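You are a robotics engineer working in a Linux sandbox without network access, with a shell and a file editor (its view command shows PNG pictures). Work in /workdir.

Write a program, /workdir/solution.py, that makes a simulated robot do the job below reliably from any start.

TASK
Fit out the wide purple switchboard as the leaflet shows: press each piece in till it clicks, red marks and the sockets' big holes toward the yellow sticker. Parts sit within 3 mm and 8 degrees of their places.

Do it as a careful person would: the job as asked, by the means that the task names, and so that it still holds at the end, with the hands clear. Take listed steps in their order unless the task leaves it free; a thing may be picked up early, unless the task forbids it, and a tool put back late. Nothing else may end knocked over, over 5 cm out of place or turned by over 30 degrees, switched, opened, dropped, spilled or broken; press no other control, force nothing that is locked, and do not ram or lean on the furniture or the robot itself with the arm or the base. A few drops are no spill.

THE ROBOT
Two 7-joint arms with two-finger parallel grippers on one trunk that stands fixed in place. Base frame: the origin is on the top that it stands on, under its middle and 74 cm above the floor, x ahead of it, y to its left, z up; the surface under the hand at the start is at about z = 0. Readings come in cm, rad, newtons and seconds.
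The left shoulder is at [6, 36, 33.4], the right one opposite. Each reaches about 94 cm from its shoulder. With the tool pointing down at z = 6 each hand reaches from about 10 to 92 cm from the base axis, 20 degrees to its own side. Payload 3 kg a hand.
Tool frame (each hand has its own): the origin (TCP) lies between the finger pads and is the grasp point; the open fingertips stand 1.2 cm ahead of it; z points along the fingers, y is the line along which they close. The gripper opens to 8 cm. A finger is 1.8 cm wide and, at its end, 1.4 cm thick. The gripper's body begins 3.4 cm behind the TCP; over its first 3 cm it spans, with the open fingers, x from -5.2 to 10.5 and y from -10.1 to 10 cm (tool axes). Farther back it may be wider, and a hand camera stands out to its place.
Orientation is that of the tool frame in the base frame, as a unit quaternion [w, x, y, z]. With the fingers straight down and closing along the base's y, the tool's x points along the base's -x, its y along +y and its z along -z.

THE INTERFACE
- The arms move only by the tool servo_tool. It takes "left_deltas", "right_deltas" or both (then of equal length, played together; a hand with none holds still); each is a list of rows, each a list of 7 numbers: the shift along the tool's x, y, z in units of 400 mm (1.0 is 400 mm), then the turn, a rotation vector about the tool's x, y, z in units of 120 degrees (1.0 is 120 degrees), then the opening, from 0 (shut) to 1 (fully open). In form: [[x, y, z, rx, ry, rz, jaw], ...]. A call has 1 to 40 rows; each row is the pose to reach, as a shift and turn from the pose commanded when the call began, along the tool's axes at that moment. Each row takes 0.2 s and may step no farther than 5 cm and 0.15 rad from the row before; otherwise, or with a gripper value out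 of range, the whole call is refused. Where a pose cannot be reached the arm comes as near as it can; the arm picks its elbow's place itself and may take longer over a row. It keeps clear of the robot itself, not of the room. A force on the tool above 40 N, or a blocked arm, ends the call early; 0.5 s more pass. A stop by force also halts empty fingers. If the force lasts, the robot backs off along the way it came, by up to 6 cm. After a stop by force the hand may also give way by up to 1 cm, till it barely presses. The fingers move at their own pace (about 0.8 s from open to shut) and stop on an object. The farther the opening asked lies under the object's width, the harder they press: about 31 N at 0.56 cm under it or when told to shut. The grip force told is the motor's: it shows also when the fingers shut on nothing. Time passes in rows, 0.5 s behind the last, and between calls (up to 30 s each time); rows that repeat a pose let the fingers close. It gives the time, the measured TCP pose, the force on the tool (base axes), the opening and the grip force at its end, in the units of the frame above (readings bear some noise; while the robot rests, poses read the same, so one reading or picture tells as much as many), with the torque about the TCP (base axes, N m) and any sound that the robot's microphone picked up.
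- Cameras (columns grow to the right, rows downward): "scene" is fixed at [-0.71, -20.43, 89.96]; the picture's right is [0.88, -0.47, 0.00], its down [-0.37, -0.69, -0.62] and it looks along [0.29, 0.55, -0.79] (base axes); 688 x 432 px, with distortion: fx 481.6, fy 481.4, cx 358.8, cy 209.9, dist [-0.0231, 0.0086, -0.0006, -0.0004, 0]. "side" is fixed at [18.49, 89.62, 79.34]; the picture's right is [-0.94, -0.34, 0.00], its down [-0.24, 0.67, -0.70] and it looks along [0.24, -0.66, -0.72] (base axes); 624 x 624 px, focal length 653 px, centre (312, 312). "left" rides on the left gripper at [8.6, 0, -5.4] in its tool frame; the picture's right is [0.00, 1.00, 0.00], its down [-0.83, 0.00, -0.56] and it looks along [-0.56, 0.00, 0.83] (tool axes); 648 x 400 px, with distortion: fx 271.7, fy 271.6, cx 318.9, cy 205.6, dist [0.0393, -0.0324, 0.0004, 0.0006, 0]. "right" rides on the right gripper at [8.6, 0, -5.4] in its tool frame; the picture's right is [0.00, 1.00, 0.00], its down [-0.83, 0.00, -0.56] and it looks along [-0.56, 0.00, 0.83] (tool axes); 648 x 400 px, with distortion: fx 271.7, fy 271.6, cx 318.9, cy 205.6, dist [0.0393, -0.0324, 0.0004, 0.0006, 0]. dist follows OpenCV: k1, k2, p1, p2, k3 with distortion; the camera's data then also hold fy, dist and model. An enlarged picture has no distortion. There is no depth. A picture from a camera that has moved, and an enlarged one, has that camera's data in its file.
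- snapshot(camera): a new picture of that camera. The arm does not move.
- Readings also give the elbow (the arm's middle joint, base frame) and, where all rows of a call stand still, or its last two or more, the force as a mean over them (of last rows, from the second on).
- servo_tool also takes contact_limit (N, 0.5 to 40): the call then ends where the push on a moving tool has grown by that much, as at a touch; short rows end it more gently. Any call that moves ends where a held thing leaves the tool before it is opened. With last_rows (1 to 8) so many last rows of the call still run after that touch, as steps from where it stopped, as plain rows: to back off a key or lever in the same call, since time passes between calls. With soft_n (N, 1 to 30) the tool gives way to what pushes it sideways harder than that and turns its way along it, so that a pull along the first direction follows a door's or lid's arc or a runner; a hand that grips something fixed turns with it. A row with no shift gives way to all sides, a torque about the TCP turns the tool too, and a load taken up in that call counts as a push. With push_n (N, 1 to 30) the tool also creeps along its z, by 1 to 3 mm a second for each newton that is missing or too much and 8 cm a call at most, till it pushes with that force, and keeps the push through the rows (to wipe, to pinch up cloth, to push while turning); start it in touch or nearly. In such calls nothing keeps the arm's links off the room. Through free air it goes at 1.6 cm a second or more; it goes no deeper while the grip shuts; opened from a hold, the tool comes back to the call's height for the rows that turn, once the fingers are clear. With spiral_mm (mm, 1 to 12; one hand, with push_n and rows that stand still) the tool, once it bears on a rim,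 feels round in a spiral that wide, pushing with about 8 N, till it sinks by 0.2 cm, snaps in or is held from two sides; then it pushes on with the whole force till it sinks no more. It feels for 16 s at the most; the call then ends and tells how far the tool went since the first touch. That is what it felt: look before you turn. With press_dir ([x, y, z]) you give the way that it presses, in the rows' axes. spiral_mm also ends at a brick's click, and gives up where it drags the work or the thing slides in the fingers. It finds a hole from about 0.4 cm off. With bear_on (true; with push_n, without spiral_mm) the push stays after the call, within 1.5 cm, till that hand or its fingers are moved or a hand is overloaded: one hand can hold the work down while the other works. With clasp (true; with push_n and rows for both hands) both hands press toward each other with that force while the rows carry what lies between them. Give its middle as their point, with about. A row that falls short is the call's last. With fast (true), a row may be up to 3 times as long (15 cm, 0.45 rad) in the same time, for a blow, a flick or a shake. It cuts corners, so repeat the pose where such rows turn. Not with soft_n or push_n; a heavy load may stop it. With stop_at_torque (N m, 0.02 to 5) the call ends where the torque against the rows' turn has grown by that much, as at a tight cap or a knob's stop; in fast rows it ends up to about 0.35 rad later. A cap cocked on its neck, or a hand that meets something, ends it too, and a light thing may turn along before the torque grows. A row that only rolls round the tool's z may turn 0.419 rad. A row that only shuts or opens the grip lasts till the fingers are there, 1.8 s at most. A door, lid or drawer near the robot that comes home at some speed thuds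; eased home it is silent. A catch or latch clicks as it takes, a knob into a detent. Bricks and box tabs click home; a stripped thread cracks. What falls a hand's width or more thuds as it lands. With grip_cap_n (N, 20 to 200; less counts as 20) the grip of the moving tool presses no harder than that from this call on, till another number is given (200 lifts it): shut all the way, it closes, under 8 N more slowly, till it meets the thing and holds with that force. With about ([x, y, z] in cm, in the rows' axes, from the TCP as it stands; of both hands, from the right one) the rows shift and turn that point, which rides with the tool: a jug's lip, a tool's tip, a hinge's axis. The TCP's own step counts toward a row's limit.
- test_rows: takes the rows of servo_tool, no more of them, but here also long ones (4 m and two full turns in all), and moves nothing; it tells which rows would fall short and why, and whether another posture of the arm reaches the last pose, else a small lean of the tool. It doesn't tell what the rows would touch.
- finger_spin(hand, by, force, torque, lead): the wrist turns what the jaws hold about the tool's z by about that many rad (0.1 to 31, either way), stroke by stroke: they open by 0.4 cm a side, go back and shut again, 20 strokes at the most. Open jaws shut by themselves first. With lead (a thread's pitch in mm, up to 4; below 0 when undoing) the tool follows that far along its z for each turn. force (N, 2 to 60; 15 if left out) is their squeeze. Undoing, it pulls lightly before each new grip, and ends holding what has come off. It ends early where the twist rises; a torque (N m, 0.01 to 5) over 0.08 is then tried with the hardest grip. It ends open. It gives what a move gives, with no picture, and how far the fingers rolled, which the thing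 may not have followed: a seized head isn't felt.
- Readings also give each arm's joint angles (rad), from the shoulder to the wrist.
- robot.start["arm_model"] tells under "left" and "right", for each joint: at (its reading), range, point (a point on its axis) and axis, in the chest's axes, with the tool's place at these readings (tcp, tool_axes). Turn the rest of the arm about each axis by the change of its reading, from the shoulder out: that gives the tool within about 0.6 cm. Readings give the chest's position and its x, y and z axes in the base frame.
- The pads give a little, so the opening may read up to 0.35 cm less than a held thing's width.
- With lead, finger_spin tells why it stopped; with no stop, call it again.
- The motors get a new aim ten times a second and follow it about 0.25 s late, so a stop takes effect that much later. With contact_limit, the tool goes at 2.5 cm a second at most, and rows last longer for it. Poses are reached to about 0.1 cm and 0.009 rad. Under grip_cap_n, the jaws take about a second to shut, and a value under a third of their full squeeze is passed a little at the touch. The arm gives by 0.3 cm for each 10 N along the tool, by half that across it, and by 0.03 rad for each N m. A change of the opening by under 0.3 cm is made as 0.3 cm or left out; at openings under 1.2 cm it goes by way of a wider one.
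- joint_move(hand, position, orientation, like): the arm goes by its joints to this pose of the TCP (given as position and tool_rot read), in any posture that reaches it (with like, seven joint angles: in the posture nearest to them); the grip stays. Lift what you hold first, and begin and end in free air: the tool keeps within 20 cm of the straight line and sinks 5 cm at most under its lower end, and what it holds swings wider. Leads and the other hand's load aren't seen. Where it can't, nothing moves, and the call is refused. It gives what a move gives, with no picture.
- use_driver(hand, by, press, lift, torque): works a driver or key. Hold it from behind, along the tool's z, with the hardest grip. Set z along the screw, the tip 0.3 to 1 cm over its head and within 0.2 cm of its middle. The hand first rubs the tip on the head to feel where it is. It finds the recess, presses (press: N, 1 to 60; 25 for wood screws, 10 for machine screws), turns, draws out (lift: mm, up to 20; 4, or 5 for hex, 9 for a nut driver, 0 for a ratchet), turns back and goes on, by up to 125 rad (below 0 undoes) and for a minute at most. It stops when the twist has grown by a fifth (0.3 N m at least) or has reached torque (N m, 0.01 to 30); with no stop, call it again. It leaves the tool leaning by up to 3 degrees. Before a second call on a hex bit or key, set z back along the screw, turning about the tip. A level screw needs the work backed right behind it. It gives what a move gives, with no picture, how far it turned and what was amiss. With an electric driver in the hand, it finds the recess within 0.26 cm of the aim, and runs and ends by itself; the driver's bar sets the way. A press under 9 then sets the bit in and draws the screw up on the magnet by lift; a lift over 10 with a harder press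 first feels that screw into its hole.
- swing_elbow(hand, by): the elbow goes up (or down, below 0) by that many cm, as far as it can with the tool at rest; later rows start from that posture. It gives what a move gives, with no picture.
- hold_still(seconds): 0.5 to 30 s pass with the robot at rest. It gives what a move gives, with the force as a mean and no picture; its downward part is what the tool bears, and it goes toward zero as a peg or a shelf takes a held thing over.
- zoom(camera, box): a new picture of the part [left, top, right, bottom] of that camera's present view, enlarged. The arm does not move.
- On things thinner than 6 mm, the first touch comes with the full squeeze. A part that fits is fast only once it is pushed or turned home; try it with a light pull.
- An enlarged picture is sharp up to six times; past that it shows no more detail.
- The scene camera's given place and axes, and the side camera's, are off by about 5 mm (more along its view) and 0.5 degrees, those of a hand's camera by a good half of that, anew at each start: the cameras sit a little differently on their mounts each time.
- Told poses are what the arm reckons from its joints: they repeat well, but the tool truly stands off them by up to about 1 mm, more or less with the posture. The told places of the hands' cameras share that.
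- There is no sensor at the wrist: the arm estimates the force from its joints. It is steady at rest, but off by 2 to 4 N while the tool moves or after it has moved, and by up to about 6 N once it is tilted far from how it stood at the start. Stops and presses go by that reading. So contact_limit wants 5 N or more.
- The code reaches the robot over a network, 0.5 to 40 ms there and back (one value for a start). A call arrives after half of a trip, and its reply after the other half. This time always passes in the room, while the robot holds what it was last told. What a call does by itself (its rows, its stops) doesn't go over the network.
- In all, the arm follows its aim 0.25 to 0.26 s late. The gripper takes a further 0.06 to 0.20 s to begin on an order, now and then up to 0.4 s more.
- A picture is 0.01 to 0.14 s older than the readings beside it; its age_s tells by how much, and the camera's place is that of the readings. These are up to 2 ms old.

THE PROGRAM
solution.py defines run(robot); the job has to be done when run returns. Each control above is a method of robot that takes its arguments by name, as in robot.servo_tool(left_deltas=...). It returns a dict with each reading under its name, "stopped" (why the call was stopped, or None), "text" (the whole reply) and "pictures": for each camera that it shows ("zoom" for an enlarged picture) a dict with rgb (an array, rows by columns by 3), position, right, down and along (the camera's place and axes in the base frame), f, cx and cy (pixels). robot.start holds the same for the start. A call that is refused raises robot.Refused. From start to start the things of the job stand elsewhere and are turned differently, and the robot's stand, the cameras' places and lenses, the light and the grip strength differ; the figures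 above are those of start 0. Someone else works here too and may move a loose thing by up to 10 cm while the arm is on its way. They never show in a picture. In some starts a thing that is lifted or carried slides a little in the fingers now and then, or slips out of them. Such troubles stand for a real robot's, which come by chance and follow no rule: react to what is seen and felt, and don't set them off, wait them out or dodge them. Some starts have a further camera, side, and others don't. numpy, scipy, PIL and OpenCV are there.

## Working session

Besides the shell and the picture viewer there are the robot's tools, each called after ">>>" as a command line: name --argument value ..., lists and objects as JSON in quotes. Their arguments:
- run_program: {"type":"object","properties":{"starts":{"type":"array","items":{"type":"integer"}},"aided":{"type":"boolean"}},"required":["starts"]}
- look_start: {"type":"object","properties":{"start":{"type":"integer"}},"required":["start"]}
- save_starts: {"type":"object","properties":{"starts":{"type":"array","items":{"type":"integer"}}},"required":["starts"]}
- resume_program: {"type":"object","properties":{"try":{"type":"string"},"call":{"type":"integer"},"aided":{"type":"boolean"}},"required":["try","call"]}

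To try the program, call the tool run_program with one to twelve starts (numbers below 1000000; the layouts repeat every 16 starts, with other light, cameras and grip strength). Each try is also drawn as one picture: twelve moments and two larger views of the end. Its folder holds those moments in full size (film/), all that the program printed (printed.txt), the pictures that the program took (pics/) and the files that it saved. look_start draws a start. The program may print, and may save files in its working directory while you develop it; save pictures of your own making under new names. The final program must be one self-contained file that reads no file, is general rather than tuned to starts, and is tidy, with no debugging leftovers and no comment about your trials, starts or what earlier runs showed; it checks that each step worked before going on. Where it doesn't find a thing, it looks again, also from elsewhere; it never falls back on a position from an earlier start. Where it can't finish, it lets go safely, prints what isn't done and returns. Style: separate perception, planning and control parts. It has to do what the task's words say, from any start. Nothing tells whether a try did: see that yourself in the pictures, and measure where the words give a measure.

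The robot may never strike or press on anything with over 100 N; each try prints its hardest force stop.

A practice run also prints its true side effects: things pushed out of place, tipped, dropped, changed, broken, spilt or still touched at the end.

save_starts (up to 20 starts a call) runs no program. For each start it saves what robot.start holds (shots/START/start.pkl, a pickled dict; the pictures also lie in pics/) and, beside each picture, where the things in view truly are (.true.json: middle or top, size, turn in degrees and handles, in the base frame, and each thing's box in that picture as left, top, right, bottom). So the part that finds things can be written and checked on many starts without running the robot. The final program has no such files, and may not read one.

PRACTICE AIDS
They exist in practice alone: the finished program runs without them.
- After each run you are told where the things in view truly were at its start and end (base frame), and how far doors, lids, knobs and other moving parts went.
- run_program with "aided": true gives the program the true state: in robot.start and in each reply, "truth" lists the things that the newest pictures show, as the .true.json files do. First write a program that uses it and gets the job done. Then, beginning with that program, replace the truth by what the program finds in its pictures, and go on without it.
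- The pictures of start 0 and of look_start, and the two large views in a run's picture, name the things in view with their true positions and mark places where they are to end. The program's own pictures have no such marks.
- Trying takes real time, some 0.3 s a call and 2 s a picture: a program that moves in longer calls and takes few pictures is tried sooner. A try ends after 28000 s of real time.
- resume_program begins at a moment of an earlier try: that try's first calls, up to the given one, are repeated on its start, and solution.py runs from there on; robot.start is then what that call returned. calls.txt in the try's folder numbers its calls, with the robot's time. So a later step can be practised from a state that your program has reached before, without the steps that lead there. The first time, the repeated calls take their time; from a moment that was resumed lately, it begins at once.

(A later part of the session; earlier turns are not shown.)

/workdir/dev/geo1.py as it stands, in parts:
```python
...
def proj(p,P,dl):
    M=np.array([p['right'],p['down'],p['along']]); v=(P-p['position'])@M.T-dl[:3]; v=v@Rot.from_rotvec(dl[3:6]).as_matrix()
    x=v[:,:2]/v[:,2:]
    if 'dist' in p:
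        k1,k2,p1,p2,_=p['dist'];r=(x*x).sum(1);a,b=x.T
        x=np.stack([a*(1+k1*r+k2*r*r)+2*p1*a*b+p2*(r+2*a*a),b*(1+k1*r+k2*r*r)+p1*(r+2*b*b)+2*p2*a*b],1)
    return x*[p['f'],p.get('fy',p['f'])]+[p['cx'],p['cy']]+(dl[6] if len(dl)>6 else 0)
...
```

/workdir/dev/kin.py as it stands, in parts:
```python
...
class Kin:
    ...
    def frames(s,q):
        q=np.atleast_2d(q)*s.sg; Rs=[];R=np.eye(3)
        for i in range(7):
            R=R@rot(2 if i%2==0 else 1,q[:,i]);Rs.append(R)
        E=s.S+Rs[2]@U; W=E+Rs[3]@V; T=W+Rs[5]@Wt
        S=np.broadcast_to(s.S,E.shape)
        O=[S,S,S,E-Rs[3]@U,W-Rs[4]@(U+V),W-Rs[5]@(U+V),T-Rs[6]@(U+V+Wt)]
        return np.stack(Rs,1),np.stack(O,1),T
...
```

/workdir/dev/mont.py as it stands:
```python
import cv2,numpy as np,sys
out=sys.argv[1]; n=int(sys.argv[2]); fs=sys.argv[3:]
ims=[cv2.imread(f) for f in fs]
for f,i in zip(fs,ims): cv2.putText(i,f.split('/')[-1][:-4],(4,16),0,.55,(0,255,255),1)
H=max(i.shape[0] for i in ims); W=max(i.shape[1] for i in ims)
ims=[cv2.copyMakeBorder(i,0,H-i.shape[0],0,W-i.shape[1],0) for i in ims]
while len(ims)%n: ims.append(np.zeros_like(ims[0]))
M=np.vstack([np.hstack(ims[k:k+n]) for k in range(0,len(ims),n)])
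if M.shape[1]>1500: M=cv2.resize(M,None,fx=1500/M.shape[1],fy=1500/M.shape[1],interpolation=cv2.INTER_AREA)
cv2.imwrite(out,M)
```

View /tmp/a.png

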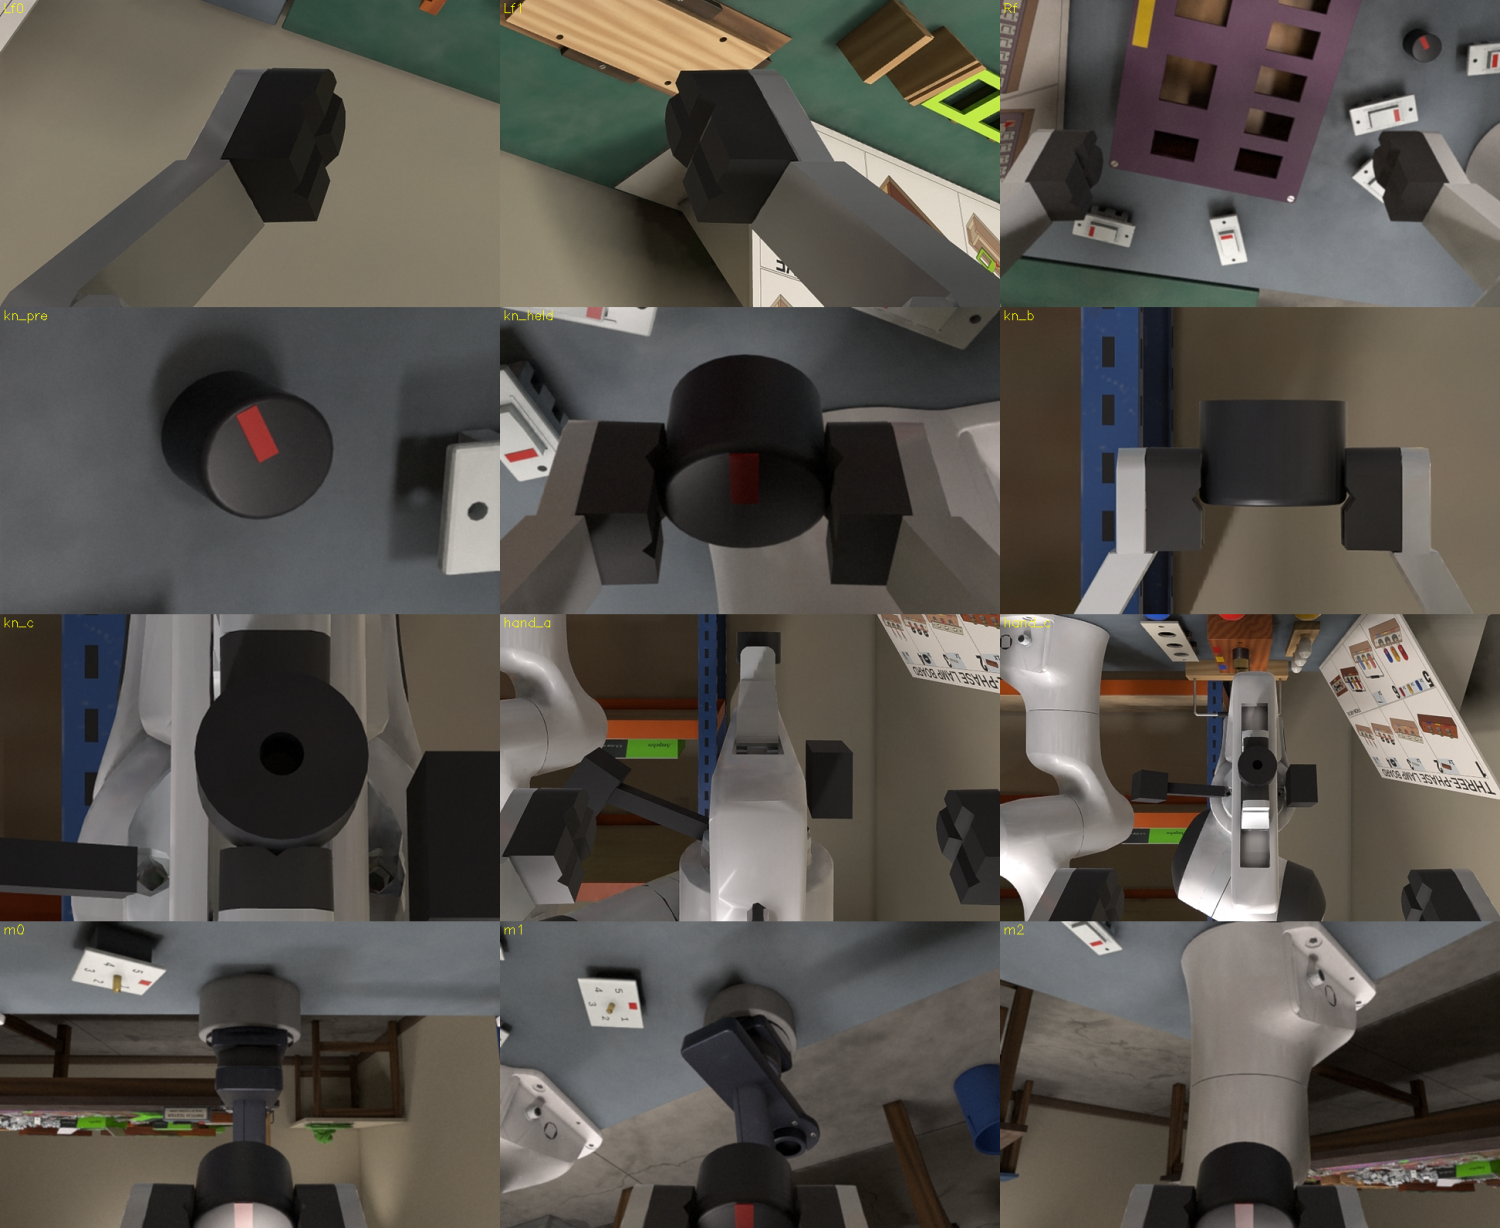

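```bash
mkdir -p /workdir/src; cd /workdir; cat > src/a_geometry.py <<'E'
"""Fits out the wide purple switchboard in the order of its leaflet.

The file has five parts: geometry, the shapes of the things, perception, planning and control.
Lengths are in cm, angles in rad, and poses are 4 x 4 matrices in the base frame unless named otherwise.
"""
import itertools
from dataclasses import dataclass, field

import cv2
import numpy as np
from scipy.ndimage import gaussian_filter1d
from scipy.spatial.transform import Rotation

# ======================================================================================================
# Geometry
# ======================================================================================================

X, Y, Z = np.eye(3)
DEG = np.pi / 180


def rot(axis, angle):
    """Rotation matrices about coordinate axis 0, 1 or 2; angle may be an array."""
    angle = np.asarray(angle, float)
    i, j = (axis + 1) % 3, (axis + 2) % 3
    matrix = np.zeros(angle.shape + (3, 3))
    matrix[..., axis, axis] = 1
    matrix[..., i, i] = matrix[..., j, j] = np.cos(angle)
    matrix[..., j, i] = np.sin(angle)
    matrix[..., i, j] = -np.sin(angle)
    return matrix


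def pose(point=(0, 0, 0), turn=np.eye(3)):
    matrix = np.eye(4)
    matrix[:3, :3], matrix[:3, 3] = turn, point
    return matrix


def level(point, yaw):
    return pose(point, rot(2, yaw))


def raised(frame, height):
    return pose(Z * height) @ frame


def inverse(frame):
    return pose(-frame[:3, :3].T @ frame[:3, 3], frame[:3, :3].T)


def carry(frame, points):
    return np.asarray(points) @ frame[:3, :3].T + frame[:3, 3]


def unit(vectors):
    return vectors / np.maximum(np.linalg.norm(vectors, axis=-1, keepdims=True), 1e-12)


def rotvec(turn):
    return Rotation.from_matrix(turn).as_rotvec()


def turned(vector):
    return Rotation.from_rotvec(vector).as_matrix()


def yaw_of(frame):
    return np.arctan2(frame[1, 0] - frame[0, 1], frame[0, 0] + frame[1, 1])


def tilt_of(frame):
    return np.arccos(np.clip(frame[2, 2], -1, 1))


def apart(a, b):
    """Distance and angle between two poses."""
    return np.linalg.norm(a[:3, 3] - b[:3, 3]), np.linalg.norm(rotvec(a[:3, :3].T @ b[:3, :3]))


def span(reach, step):
    """Evenly spaced values from -reach to reach, with zero among them."""
    count = int(round(reach / step))
    return np.arange(-count, count + 1) * step


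def grid(*axes):
    return np.stack(np.meshgrid(*axes, indexing="ij"), -1).reshape(-1, len(axes)).astype(float)


def downward(yaw, pitch=0.0):
    """Tool orientation with the fingers down; a positive pitch lifts the hand's camera."""
    return rot(2, yaw) @ rot(1, pitch) @ np.diag([-1.0, 1.0, -1.0])

E
cat > src/b_shapes.py <<'E'

# ======================================================================================================
# The shapes of the things
# ======================================================================================================

# A tint weighs red, green and blue so that a surface scores higher than what usually lies around it.
PALE = np.array([-0.2, 1.0, -0.1])
DARK = np.array([-0.3, -0.4, -0.3])
RED = np.array([1.0, -1.0, 0.0])
BLUE = np.array([-1.0, 0.0, 1.0])
PURPLE = np.array([0.3, -1.0, 0.8])
YELLOW = np.array([0.5, 0.5, -1.0])


class Shape:
    """A rigid thing as boxes, which hide and block, and as samples along the edges that a picture shows."""

    def __init__(self):
        self.boxes = np.zeros((0, 2, 3))
        self.edges = np.zeros((0, 19))

    def edge(self, point, along, faces, tint, radius=0.0, printed=False, weight=1.0):
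        """One sample: faces are the normals of the two faces that meet there, radius is their rounding."""
        row = np.r_[point, along, faces[0], faces[1], tint, radius, printed, weight, len(self.boxes)]
        self.edges = np.vstack([self.edges, row])

    def line(self, start, end, faces, tint, step=0.25, **kind):
        start, end = np.asarray(start, float), np.asarray(end, float)
        count = max(2, int(np.linalg.norm(end - start) / step))
        for share in (np.arange(count) + 0.5) / count:
            self.edge(start + share * (end - start), unit(end - start), faces, tint, **kind)
        return self

    def solid(self, centre, size):
        self.boxes = np.concatenate([self.boxes, [[centre, np.divide(size, 2)]]])
        return self

    def box(self, size, bottom, top, tint, radius=0.1, **kind):
        centre = Z * (bottom + top) / 2
        core = np.array([size[0], size[1], top - bottom]) / 2 - radius
        for axis, s, t in itertools.product(range(3), (-1, 1), (-1, 1)):
            along, one, other = np.roll(np.eye(3), -axis, axis=0)
            middle = centre + core * (s * one + t * other)
            if core[axis] > 0.25:
                reach = (core[axis] - 0.05) * along
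                self.line(middle - reach, middle + reach, (s * one, t * other), tint, radius=radius, **kind)
        return self.solid(centre, (size[0], size[1], top - bottom))

    def cylinder(self, radius, bottom, top, tint, rounding):
        for angle in np.arange(0, 2 * np.pi, 0.18 / radius):
            out, along = rot(2, angle).T[:2]
            self.edge((radius - rounding) * out + (top - rounding) * Z, along, (out, Z), tint, rounding)
            if bottom == 0:
                self.edge(radius * out, along, (out, -Z), tint)
        for s, t in itertools.product((-1, 1), (-1, 1)):
            self.line(Z * (bottom + 0.1), Z * (top - 0.25), (s * X, t * Y), tint, step=0.15, radius=radius)
        return self.solid(Z * (bottom + top) / 2, (1.7 * radius, 1.7 * radius, top - bottom))

    def rectangle(self, centre, size, tint, hole=False, **kind):
        """A mark of this tint on a top face, or a hole in a face of this tint."""
        half = np.array([size[0], size[1], 0]) / 2
        for out in (X, Y, -X, -Y):
            along = np.cross(Z, out)
            middle, reach = centre + half * out, 0.85 * half * along
            self.line(middle - reach, middle + reach, (-out if hole else out, Z), tint, printed=not hole, **kind)
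        return self

    def bore(self, centre, radius):
        for angle in np.arange(8) * np.pi / 4:
            out, along = rot(2, angle).T[:2]
            self.edge(centre + radius * out, along, (out, Z), DARK, printed=True, weight=0.5)
        return self


PLATE = 0.35
NARROW, SQUARE = (2.7, 5.8), (5.6, 5.4)


def plated(size, top, body_tint=PALE):
    body = (2.2, 3.6) if size == NARROW else (3.8, 3.8)
    return Shape().box(body, 0, top - PLATE, body_tint).box(size, top - PLATE, top, PALE)


def socket_shape():
    shape = plated(SQUARE, 1.6).bore(np.array([0, 1.14, 1.6]), 0.28)
    for side, (x, y, radius) in itertools.product((-1, 1), ((0.86, -0.33, 0.22), (0.9, -1.18, 0.2), (2.37, 0, 0.18))):
        shape.bore(np.array([side * x, y, 1.6]), radius)
    return shape


def regulator_shape():
    shape = plated(SQUARE, 2.75, DARK).rectangle(np.array([0, 2.09, 2.76]), (0.8, 0.8), RED, step=0.15)
    return shape.cylinder(0.3, 2.75, 3.95, YELLOW, 0.1)


def holder_shape():
    return plated(NARROW, 1.7).rectangle(Z * 1.7, (1.27, 2.67), PALE, hole=True)


def switch_shape():
    shape = plated(NARROW, 1.7).bore(np.array([0, 2.4, 1.7]), 0.195).bore(np.array([0, -2.4, 1.7]), 0.195)
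    notched = (shape.edges[:, 2] < 0.2) & (abs(shape.edges[:, 4]) > 0.5) & (abs(abs(shape.edges[:, 1]) - 0.85) < 0.5)
    shape.edges = shape.edges[~notched]
    shape.rectangle(np.array([0, 1.04, 2.1]), (1.22, 0.46), RED, step=0.15)
    return shape.solid(Z * 1.9, (1.55, 2.7, 0.4))


def knob_shape():
    shape = Shape().cylinder(1.3, 0, 1.8, DARK, 0.15)
    return shape.rectangle(np.array([0, 0.72, 1.81]), (0.44, 1.04), RED, step=0.1)


def fuse_shape():
    return Shape().box((1.2, 2.6), 0, 1.3, YELLOW, 0.05, weight=0.5).box((1.8, 3.6), 1.3, 2.7, BLUE, 0.2)


@dataclass(eq=False)
class Kind:
    """A kind of part. Its frame has the origin under its middle and y toward its mark."""
    name: str
    shape: Shape
    size: tuple        # of the face that the fingers hold
    top: float         # height of that face
    sink: float        # how far the part goes into its place
    marked: bool       # whether it has a right way round
    straddle: float    # opening of the fingers that press it home
    crown: float       # height of what they press on


SOCKET = Kind("socket", socket_shape(), SQUARE, 1.6, 1.25, True, 1.6, 1.6)
REGULATOR = Kind("regulator", regulator_shape(), SQUARE, 2.75, 2.4, True, 2.0, 2.75)
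HOLDER = Kind("fuse holder", holder_shape(), NARROW, 1.7, 1.35, False, 2.6, 1.7)
SWITCH = Kind("switch", switch_shape(), NARROW, 1.7, 1.35, True, 3.3, 1.7)
BLANK = Kind("blank", plated(NARROW, 1.7), NARROW, 1.7, 1.35, False, 1.6, 1.7)
NEON = Kind("neon indicator", plated(NARROW, 1.7).box((1.9, 3.8), 1.7, 2.2, RED, 0.2), NARROW, 1.7, 1.35, False, 0, 2.2)
KNOB = Kind("knob", knob_shape(), (2.6, 2.6), 1.8, 1.1, True, 0, 1.8)
FUSE = Kind("fuse", fuse_shape(), (1.8, 3.6), 2.7, 1.3, False, 0, 2.7)

# The board's frame has its origin in the middle of its top and y toward the sticker.
BOARD_SIZE = (28.0, 16.0, 5.0)
STICKER = np.array([0, 7.07, 0.0])


@dataclass(eq=False)
class Place:
    """Where a part belongs: the middle of its underside, in the board's frame."""
    kind: Kind
    point: tuple
    on: Kind = None    # the part that takes it, if not the board itself


LEAFLET_STEPS = [
    [Place(SOCKET, (-5.1, 3, -1.25)), Place(SOCKET, (1.8, 3, -1.25))],
    [Place(REGULATOR, (9.1, 3, -2.4)), Place(HOLDER, (-10.8, 3, -1.35))],
    [Place(SWITCH, (3.6 * i, -4, -1.35)) for i in range(-2, 3)],
    [Place(BLANK, (10.8, -4, -1.35)), Place(NEON, (-10.8, -4, -1.35))],
    [Place(KNOB, (9.1, 3, 0.45), REGULATOR), Place(FUSE, (-10.8, 3, -0.95), HOLDER)],
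]
PLACES = [place for step in LEAFLET_STEPS for place in step]


def board_shape():
    shape = Shape().rectangle(STICKER, (6.02, 1.12), YELLOW, step=0.4)
    for place in PLACES:
        if place.on is None:
            size = (2.27, 3.67) if place.kind.size == NARROW else (3.87, 3.87)
            shape.rectangle(np.array([place.point[0], place.point[1], 0]), size, PURPLE, hole=True, step=0.3)
    for out in (X, Y, -X, -Y):
        half, along = np.divide(BOARD_SIZE, 2), np.cross(Z, out)
        shape.line(half * out - (half - 1) * along, half * out + (half - 1) * along, (out, Z), PURPLE, step=0.6)
    return shape.solid(-Z * BOARD_SIZE[2] / 2, BOARD_SIZE)


BOARD = board_shape()

# The leaflet leans back; its frame has the origin in the middle of its foot line and y up the sheet.
LEAFLET_SIZE, LEAFLET_SLOPE = (42.0, 32.8), 54 * DEG
LEAFLET = Shape().rectangle(Y * LEAFLET_SIZE[1] / 2, LEAFLET_SIZE, PALE, step=0.8)

# The hand, in the tool's frame.
TIP, PAD_BACK, FINGER_WIDTH, FINGER_THICKNESS, FULL_OPENING = 1.2, -0.65, 1.8, 1.4, 8.0
CAMERA_POINT, CAMERA_AIM = np.array([8.6, 0, -5.4]), np.array([-0.5616, 0, 0.8274])


def finger_shape(opening):
    """Both fingers, with those edges of their black pads that the hand's camera sees."""
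    shape = Shape()
    for side in (-1, 1):
        inner = opening / 2
        seam, heel = side * (inner + 0.88), side * (inner + 0.72)
        near, far = side * (inner + 0.2), side * (inner + 0.7)
        shape.line((0.9, seam, -0.45), (0.9, seam, 0.65), (side * Y, X), DARK, step=0.06, printed=True)
        shape.line((-0.7, heel, PAD_BACK), (0.7, heel, PAD_BACK), (side * Y, -Z), DARK, step=0.1, printed=True)
        shape.line((0.9, near, 0.85), (0.9, far, 0.85), (Z, X), DARK, step=0.05, printed=True)
        shape.line((-0.9, near, PAD_BACK), (-0.9, far, PAD_BACK), (-X, -Z), DARK, step=0.05, printed=True)
    for side in (-1, 1):
        middle = side * (opening + FINGER_THICKNESS) / 2
        shape.solid((0, middle, (TIP + PAD_BACK) / 2), (FINGER_WIDTH, FINGER_THICKNESS, TIP - PAD_BACK))
        shape.solid((0, middle + side * 0.75, -2.2), (2.1, 1.9, 3.1))
    return shape

E
cat > src/c_vision.py <<'E'

# ======================================================================================================
# Perception: fitting a shape's edges to pictures
# ======================================================================================================

class View:
    """A picture and the camera that took it; mount corrects the told camera pose in its own frame."""

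    def __init__(self, picture, mount=np.eye(4)):
        self.rgb = picture["rgb"].astype(np.float32)
        self.size = np.array(self.rgb.shape[1::-1])
        left, _, right = np.linalg.svd(np.array([picture["right"], picture["down"], picture["along"]]).T)
        self.told = pose(picture["position"], left @ right)
        self.focal = np.array([picture["f"], picture.get("fy", picture["f"])], float)
        self.middle = np.array([picture["cx"], picture["cy"]]) - 0.5
        self.lens = picture.get("dist")
        self.remount(mount)

    def remount(self, mount):
        self.frame = self.told @ mount
        self.eye = self.frame[:3, 3]

    def depth(self, points):
        return (points - self.eye) @ self.frame[:3, 2]

    def project(self, points):
        local = (points - self.eye) @ self.frame[:3, :3]
        flat = local[..., :2] / np.maximum(local[..., 2:], 1e-3)
        if self.lens is not None:
            k1, k2, p1, p2, k3 = self.lens
            x, y = flat[..., 0], flat[..., 1]
            r = np.minimum(x * x + y * y, 2.5)
            bend = np.stack([2 * p1 * x * y + p2 * (r + 2 * x * x), p1 * (r + 2 * y * y) + 2 * p2 * x * y], -1)
            flat = flat * (1 + r * (k1 + r * (k2 + r * k3)))[..., None] + bend
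        return flat * self.focal + self.middle

    def shows(self, points, border=3):
        pixels = self.project(points)
        return ((pixels >= border) & (pixels <= self.size - 1 - border)).all(-1) & (self.depth(points) > 1)

    def at(self, pixels, image=None):
        """Interpolated values at pixels of shape (rows, columns, 2)."""
        image = self.rgb if image is None else image
        return cv2.remap(image, pixels.astype(np.float32), None, cv2.INTER_LINEAR, borderMode=cv2.BORDER_REPLICATE)

    def colour(self, points):
        return self.at(self.project(np.atleast_2d(points))[None])[0]

    def slopes(self, blur):
        """Colour gradients along columns and rows, scaled to the relative step of a sharp edge."""
        smooth = cv2.GaussianBlur(self.rgb, (0, 0), blur)
        scale = 2.5 * np.hypot(blur, 0.8) / (smooth.mean(2, keepdims=True) + 20)
        return [cv2.Sobel(smooth, cv2.CV_32F, *order, scale=1 / 8) * scale for order in ((1, 0), (0, 1))]


def hidden(points, eye, frame, boxes, grow):
    """Which of the points lie behind which of the boxes that ride on frame, as seen from eye."""
    back = inverse(frame)
    start, rays = carry(back, eye), carry(back, points) - carry(back, eye)
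    rays = np.where(abs(rays) < 1e-9, 1e-9, rays)[:, None]
    ends = [(boxes[:, 0] + side * (boxes[:, 1] + grow) - start) / rays for side in (-1, 1)]
    enter, leave = np.minimum(*ends).max(-1), np.maximum(*ends).min(-1)
    return (enter < leave) & (enter < 1) & (leave > 0)


class Outline:
    """The samples of a shape's edges that one view can see, in the shape's frame."""

    def __init__(self, shape, frame, view, screens=()):
        eye = carry(inverse(frame), view.eye)
        point, along, one, other, tint = (shape.edges[:, 3 * i:3 * i + 3] for i in range(5))
        radius, printed, weight, owner = shape.edges[:, 15:].T
        out = unit(np.cross(along, point - eye))
        out *= np.where((out * np.where(printed[:, None], one, one + other)).sum(1) < 0, -1, 1)[:, None]
        point = point + radius[:, None] * out
        rim = ((out * one).sum(1) >= 0) & ((out * other).sum(1) >= 0)
        keep = np.where(printed, ((eye - point) * other).sum(1) > 0, rim)
        if len(shape.boxes):
            behind = hidden(point, eye, np.eye(4), shape.boxes, -0.06)
            keep &= ~(behind & (owner[:, None] != np.arange(len(shape.boxes)))).any(1)
        for screen_frame, boxes in screens:
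            keep &= ~hidden(carry(frame, point), view.eye, screen_frame, boxes, 0.08).any(1)
        self.view, self.all = view, weight[keep].sum()
        keep &= view.shows(carry(frame, point))
        self.points, self.tint, self.weight = point[keep], tint[keep], weight[keep]
        world = carry(frame, self.points)
        self.pixels = view.project(world)
        self.tangent = unit(view.project(carry(frame, self.points + 0.01 * along[keep])) - self.pixels)
        outward = view.project(carry(frame, self.points + 0.01 * out[keep])) - self.pixels
        self.normal = self.tangent[:, ::-1] * (1, -1)
        self.normal *= np.sign((self.normal * outward).sum(1))[:, None]
        self.scale = view.focal[0] / view.depth(world)

    def strength(self, step):
        """0 to 1 for colour steps (samples on the last axis but one) taken outward across the edge."""
        size = np.linalg.norm(step, axis=-1)
        return size / (size + 0.15) * np.where((step * self.tint).sum(-1) < 0, 1, 0.35)

    def measure(self, reach):
        """Offsets in pixels to the likeliest edge within reach (cm) of each sample, and their strengths."""
        width = np.maximum(reach * self.scale, 1.5)
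        steps = span(np.ceil(width.max()) + 3, 0.5)
        lines = self.pixels + steps[:, None, None] * self.normal
        profile = np.mean([self.view.at(lines + side * self.tangent) for side in range(-2, 3)], axis=0)
        slope = gaussian_filter1d(profile, 1.6, axis=0, order=1) * 2
        size = np.linalg.norm(slope, axis=-1)
        strength = self.strength(slope * 3 / (profile.mean(-1, keepdims=True) + 20))
        peaks = (size >= np.roll(size, 1, 0)) & (size > np.roll(size, -1, 0)) & (abs(steps[:, None]) <= width)
        best = (peaks * strength ** 2 * np.exp(-0.5 * (steps[:, None] / width) ** 2)).argmax(0)
        index = np.arange(len(best))
        before, here, after = size[best - 1, index], size[best, index], size[(best + 1) % len(steps), index]
        offset = steps[best] + 0.25 * (before - after) / np.minimum(before - 2 * here + after, -1e-6)
        found = peaks[best, index]
        return offset * found, strength[best, index] * found


@dataclass
class Fit:
    frame: np.ndarray
    support: float      # share of the visible edges that the pictures confirm
    seen: float         # number of samples that they confirm
    spread: np.ndarray  # covariance of shift and turn


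def displaced(frame, change, axes):
    """The frame shifted by change[:3] and turned about its origin by change[3:], both along axes."""
    return pose(frame[:3, 3] + axes @ change[:3], turned(axes @ change[3:]) @ frame[:3, :3])


def refine(shape, frame, views, doubt, reaches, screens=(), axes=np.eye(3), prior=None):
    """Draws the shape onto the edges near it. doubt is how far shift and turn may leave the prior."""
    prior = frame if prior is None else prior
    stiffness = np.diag(1 / np.square(doubt))
    fit = Fit(frame, 0.0, 0.0, np.linalg.inv(stiffness))
    for reach in reaches:
        outlines = [outline for outline in (Outline(shape, frame, view, screens) for view in views)
                    if len(outline.points)]
        if not outlines:
            return fit
        rows, offsets, strengths, weights, scales = [], [], [], [], []
        for outline in outlines:
            nudged = [outline.view.project(carry(displaced(frame, 1e-4 * e, axes), outline.points)) for e in np.eye(6)]
            rows.append(((np.array(nudged) - outline.pixels) * outline.normal).sum(-1).T / 1e-4)
            offset, strength = outline.measure(reach)
            offsets.append(offset), strengths.append(strength)
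            weights.append(outline.weight), scales.append(outline.scale)
        rows, offset, strength, weight, scale = map(np.concatenate, (rows, offsets, strengths, weights, scales))
        noise = np.hypot(0.3, 0.008 * scale)
        drift = np.r_[axes.T @ (frame[:3, 3] - prior[:3, 3]), axes.T @ rotvec(frame[:3, :3] @ prior[:3, :3].T)]
        change = np.zeros(6)
        for share in (1, 0.5, 0.3, 0.2, 0.2):
            miss = offset - rows @ change
            trust = weight * strength ** 2 / (1 + (miss / np.maximum(share * reach * scale, noise)) ** 2) ** 2
            normal = rows.T * (0.25 * trust / noise ** 2)
            spread = np.linalg.inv(normal @ rows + stiffness)
            change = spread @ (normal @ offset - stiffness @ drift)
        frame = displaced(frame, change, axes)
        agrees = weight * np.clip(2 * strength - 0.3, 0, 1) * (abs(offset - rows @ change) < np.hypot(0.9, 0.025 * scale))
        fit = Fit(frame, agrees.sum() / weight.sum(), agrees.sum(), spread)
    return fit


def sweep(shape, frames, shifts, views, step, screens=(), keep=4):
    """The best few of the poses made by moving each of the frames by each of the shifts, step apart."""
    slopes = [view.slopes(np.clip(0.5 * step * view.focal[0] / max(view.depth(frames[0][:3, 3]), 5), 1, 8))
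              for view in views]
    ranked = []
    for frame in frames:
        total, count = np.zeros(len(shifts)), 1e-6
        for view, (by_column, by_row) in zip(views, slopes):
            outline = Outline(shape, frame, view, screens)
            if len(outline.points):
                pixels = view.project(carry(frame, outline.points) + shifts[:, None])
                du, dv = view.at(pixels, by_column), view.at(pixels, by_row)
                across = du * outline.normal[:, :1] + dv * outline.normal[:, 1:]
                aligned = (across ** 2).sum(-1) / ((du ** 2 + dv ** 2).sum(-1) + 1e-9)
                inside = ((pixels >= 0) & (pixels < view.size)).all(-1)
                total += (outline.strength(across) * aligned ** 2 * inside) @ outline.weight
                count += outline.weight.sum()
        ranked += [(total[i] / max(count, 15), pose(shifts[i]) @ frame) for i in np.argsort(-total)[:3 * keep]]
    best = []
    for _, frame in sorted(ranked, key=lambda entry: -entry[0]):
        gaps = [apart(frame, other) for other in best]
        if len(best) < keep and all(distance > 2.1 * step or angle > 12 * DEG for distance, angle in gaps):
            best.append(frame)
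    return best

E
cat > dev/lib.py <<'E'
import glob,pickle,json,sys,time,os
for _f in sorted(glob.glob('/workdir/src/*.py')): exec(compile(open(_f).read(),_f,'exec'),globals())
np.set_printoptions(precision=3,suppress=True,linewidth=170)
def load(run,name):
    d=dict(pickle.load(open(f'/workdir/runs/{run}/log.pkl','rb'))[name]); d['rgb']=cv2.imread(f'/workdir/runs/{run}/{name}.png')[...,::-1]; return d
def loadpic(path):
    d={k:np.array(v) if isinstance(v,list) else v for k,v in json.load(open(path+'.json')).items()}; d['rgb']=cv2.imread(path+'.png')[...,::-1]; return d
def draw(view,items,path=None,gain=1.):
    im=np.clip(view.rgb[...,::-1]*gain,0,255).astype(np.uint8).copy()
    for it in items:
        o=Outline(it[0],it[1],view,it[2] if len(it)>2 else ())
        if not len(o.points): continue
        off,st=o.measure(.04)
        for u,f,s in zip(o.pixels,off,st):
            cv2.circle(im,(int(round(u[0]*16)),int(round(u[1]*16))),20,(0,255,0) if s>.3 and abs(f)<1 else (0,255,255) if s>.3 else (0,0,255),-1,cv2.LINE_AA,4)
    if path: cv2.imwrite(path,im)
    return im
def desc(F): return f'{F[:3,3]} yaw {yaw_of(F)/DEG:.2f} tilt {tilt_of(F)/DEG:.2f}'
CAM=pose(CAMERA_POINT,np.array([[0,1,0],[-.8274,0,-.5616],CAMERA_AIM]).T)
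E
cat > dev/cal.py <<'E'
from lib import *
from scipy.optimize import least_squares
def handeye(pics):
    B=level((37.7,25.7,5),-93*DEG); fits=[]
    for p in pics:
        v=View(p); f=refine(BOARD,B,[v],[1,1,1,.03,.03,.03],[.6,.5,.3,.15,.08,.05]); fits.append((v.told,inverse(v.told)@f.frame,f)); print(desc(f.frame),f.support,f.seen)
    def res(x):
        M=pose(x[:3],turned(x[3:6])); Bd=level(x[6:9],x[9]); r=[]
        for T,L,f in fits:
            F=T@M@L; r+=[*(F[:3,3]-Bd[:3,3])/.03,*rotvec(F[:3,:3]@Bd[:3,:3].T)/.001]
        return r
    r=least_squares(res,np.r_[np.zeros(6),37.7,25.7,5,-93*DEG]); print(r.x[:3],r.x[3:6]/DEG,r.x[6:9],r.x[9]/DEG,np.std(r.fun)); return pose(r.x[:3],turned(r.x[3:6]))
M={'left':handeye([load('004_start0',n) for n in 'bz0 bz1 bz2 bz3'.split()]),'right':handeye([load('006_start0',n) for n in 'bz0 bz1 bz2 bz3'.split()])}
pickle.dump(M,open('/workdir/dev/mount0.pkl','wb'))
for h,ns in(('left',['Lf0','Lf1']),('right',['Rf0','Rf1'])):
    vs=[View(load('006_start0',n),M[h]) for n in ns]; T=vs[0].told@inverse(CAM)
    S=finger_shape(8)
    for n,v in zip(ns,vs):
        T=v.told@inverse(CAM)
        o=Outline(S,T,v); off,st=o.measure(.15); 
        for sel in [np.abs(o.points[:,0]-.9)+np.abs(abs(o.points[:,1])-4.88)<.01, abs(abs(o.points[:,1])-4.72)<.001, abs(o.points[:,2]-.85)<.001, o.points[:,0]<-.89]:
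            print(n,sel.sum(),(off/o.scale)[sel][::3],st[sel].mean().round(2))
        draw(v,[(S,T)],f'/tmp/{n}.png',1.5)
E
cd dev; time python3 cal.py; python3 mont.py /tmp/a.png 2 /tmp/{Lf0,Lf1,Rf0,Rf1}.png
```

```text
[37.804 26.181  5.154] yaw -92.95 tilt 0.38 0.9179711914979495 262.53976076841354
[37.752 26.158  5.206] yaw -92.89 tilt 0.36 0.9908877153563918 282.40299887657164
[38.035 25.692  5.159] yaw -92.86 tilt 0.16 0.9785899745911705 253.45480341911315
[37.299 25.954  5.199] yaw -92.89 tilt 0.42 0.9580969642806839 261.5604712486267
[-0.343 -0.216  0.08 ] [-0.18  -0.081 -0.362] [37.662 25.795  5.061] -92.5804679156593 1.484661061436773
[37.571 25.545  5.16 ] yaw -93.22 tilt 0.41 0.9554680862456314 231.2232768714428
[37.358 25.662  5.057] yaw -93.19 tilt 0.44 0.9673315072896188 275.68947957754136
[37.38  25.896  5.136] yaw -93.18 tilt 0.62 0.9572723647753397 287.1817094326019
[37.838 25.578  5.148] yaw -93.14 tilt 0.20 0.9191387461536705 223.35071531534194
[0.211 0.057 0.286] [-0.29  -0.186  0.494] [37.658 25.801  4.915] -93.70515443789775 2.1275992501905043
Lf0 18 [0.056 0.057 0.056 0.055 0.054 0.054] 0.94
Lf0 0 [] nan
Lf0 10 [0.067 0.069 0.071 0.072] 0.91
Lf0 8 [-0.1   -0.096 -0.091] 0.94
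Lf1 18 [0.039 0.039 0.04  0.041 0.04  0.041] 0.92
Lf1 0 [] nan
Lf1 10 [0.101 0.106 0.109 0.113] 0.94
Lf1 9 [-0.139 -0.137 -0.132] 0.89
Rf0 18 [0.063 0.061 0.061 0.062 0.06  0.06 ] 0.91
Rf0 0 [] nan
Rf0 10 [-0.08  -0.035  0.07  -0.119] 0.31
Rf0 8 [-0.095  0.101  0.004] 0.32
Rf1 18 [0.056 0.055 0.055 0.054 0.054 0.053] 0.93
Rf1 0 [] nan
Rf1 10 [0.142 0.145 0.145 0.145] 0.89
Rf1 8 [ 0.049 -0.057 -0.101] 0.15/workdir/dev/cal.py:22: RuntimeWarning: Mean of empty slice.
  print(n,sel.sum(),(off/o.scale)[sel][::3],st[sel].mean().round(2))
numpy/_core/_methods.py:144: RuntimeWarning: invalid value encountered in scalar divide
  ret = ret.dtype.type(ret / rcount)

real	0m1.251s
user	0m1.111s
sys	0m0.151s
```

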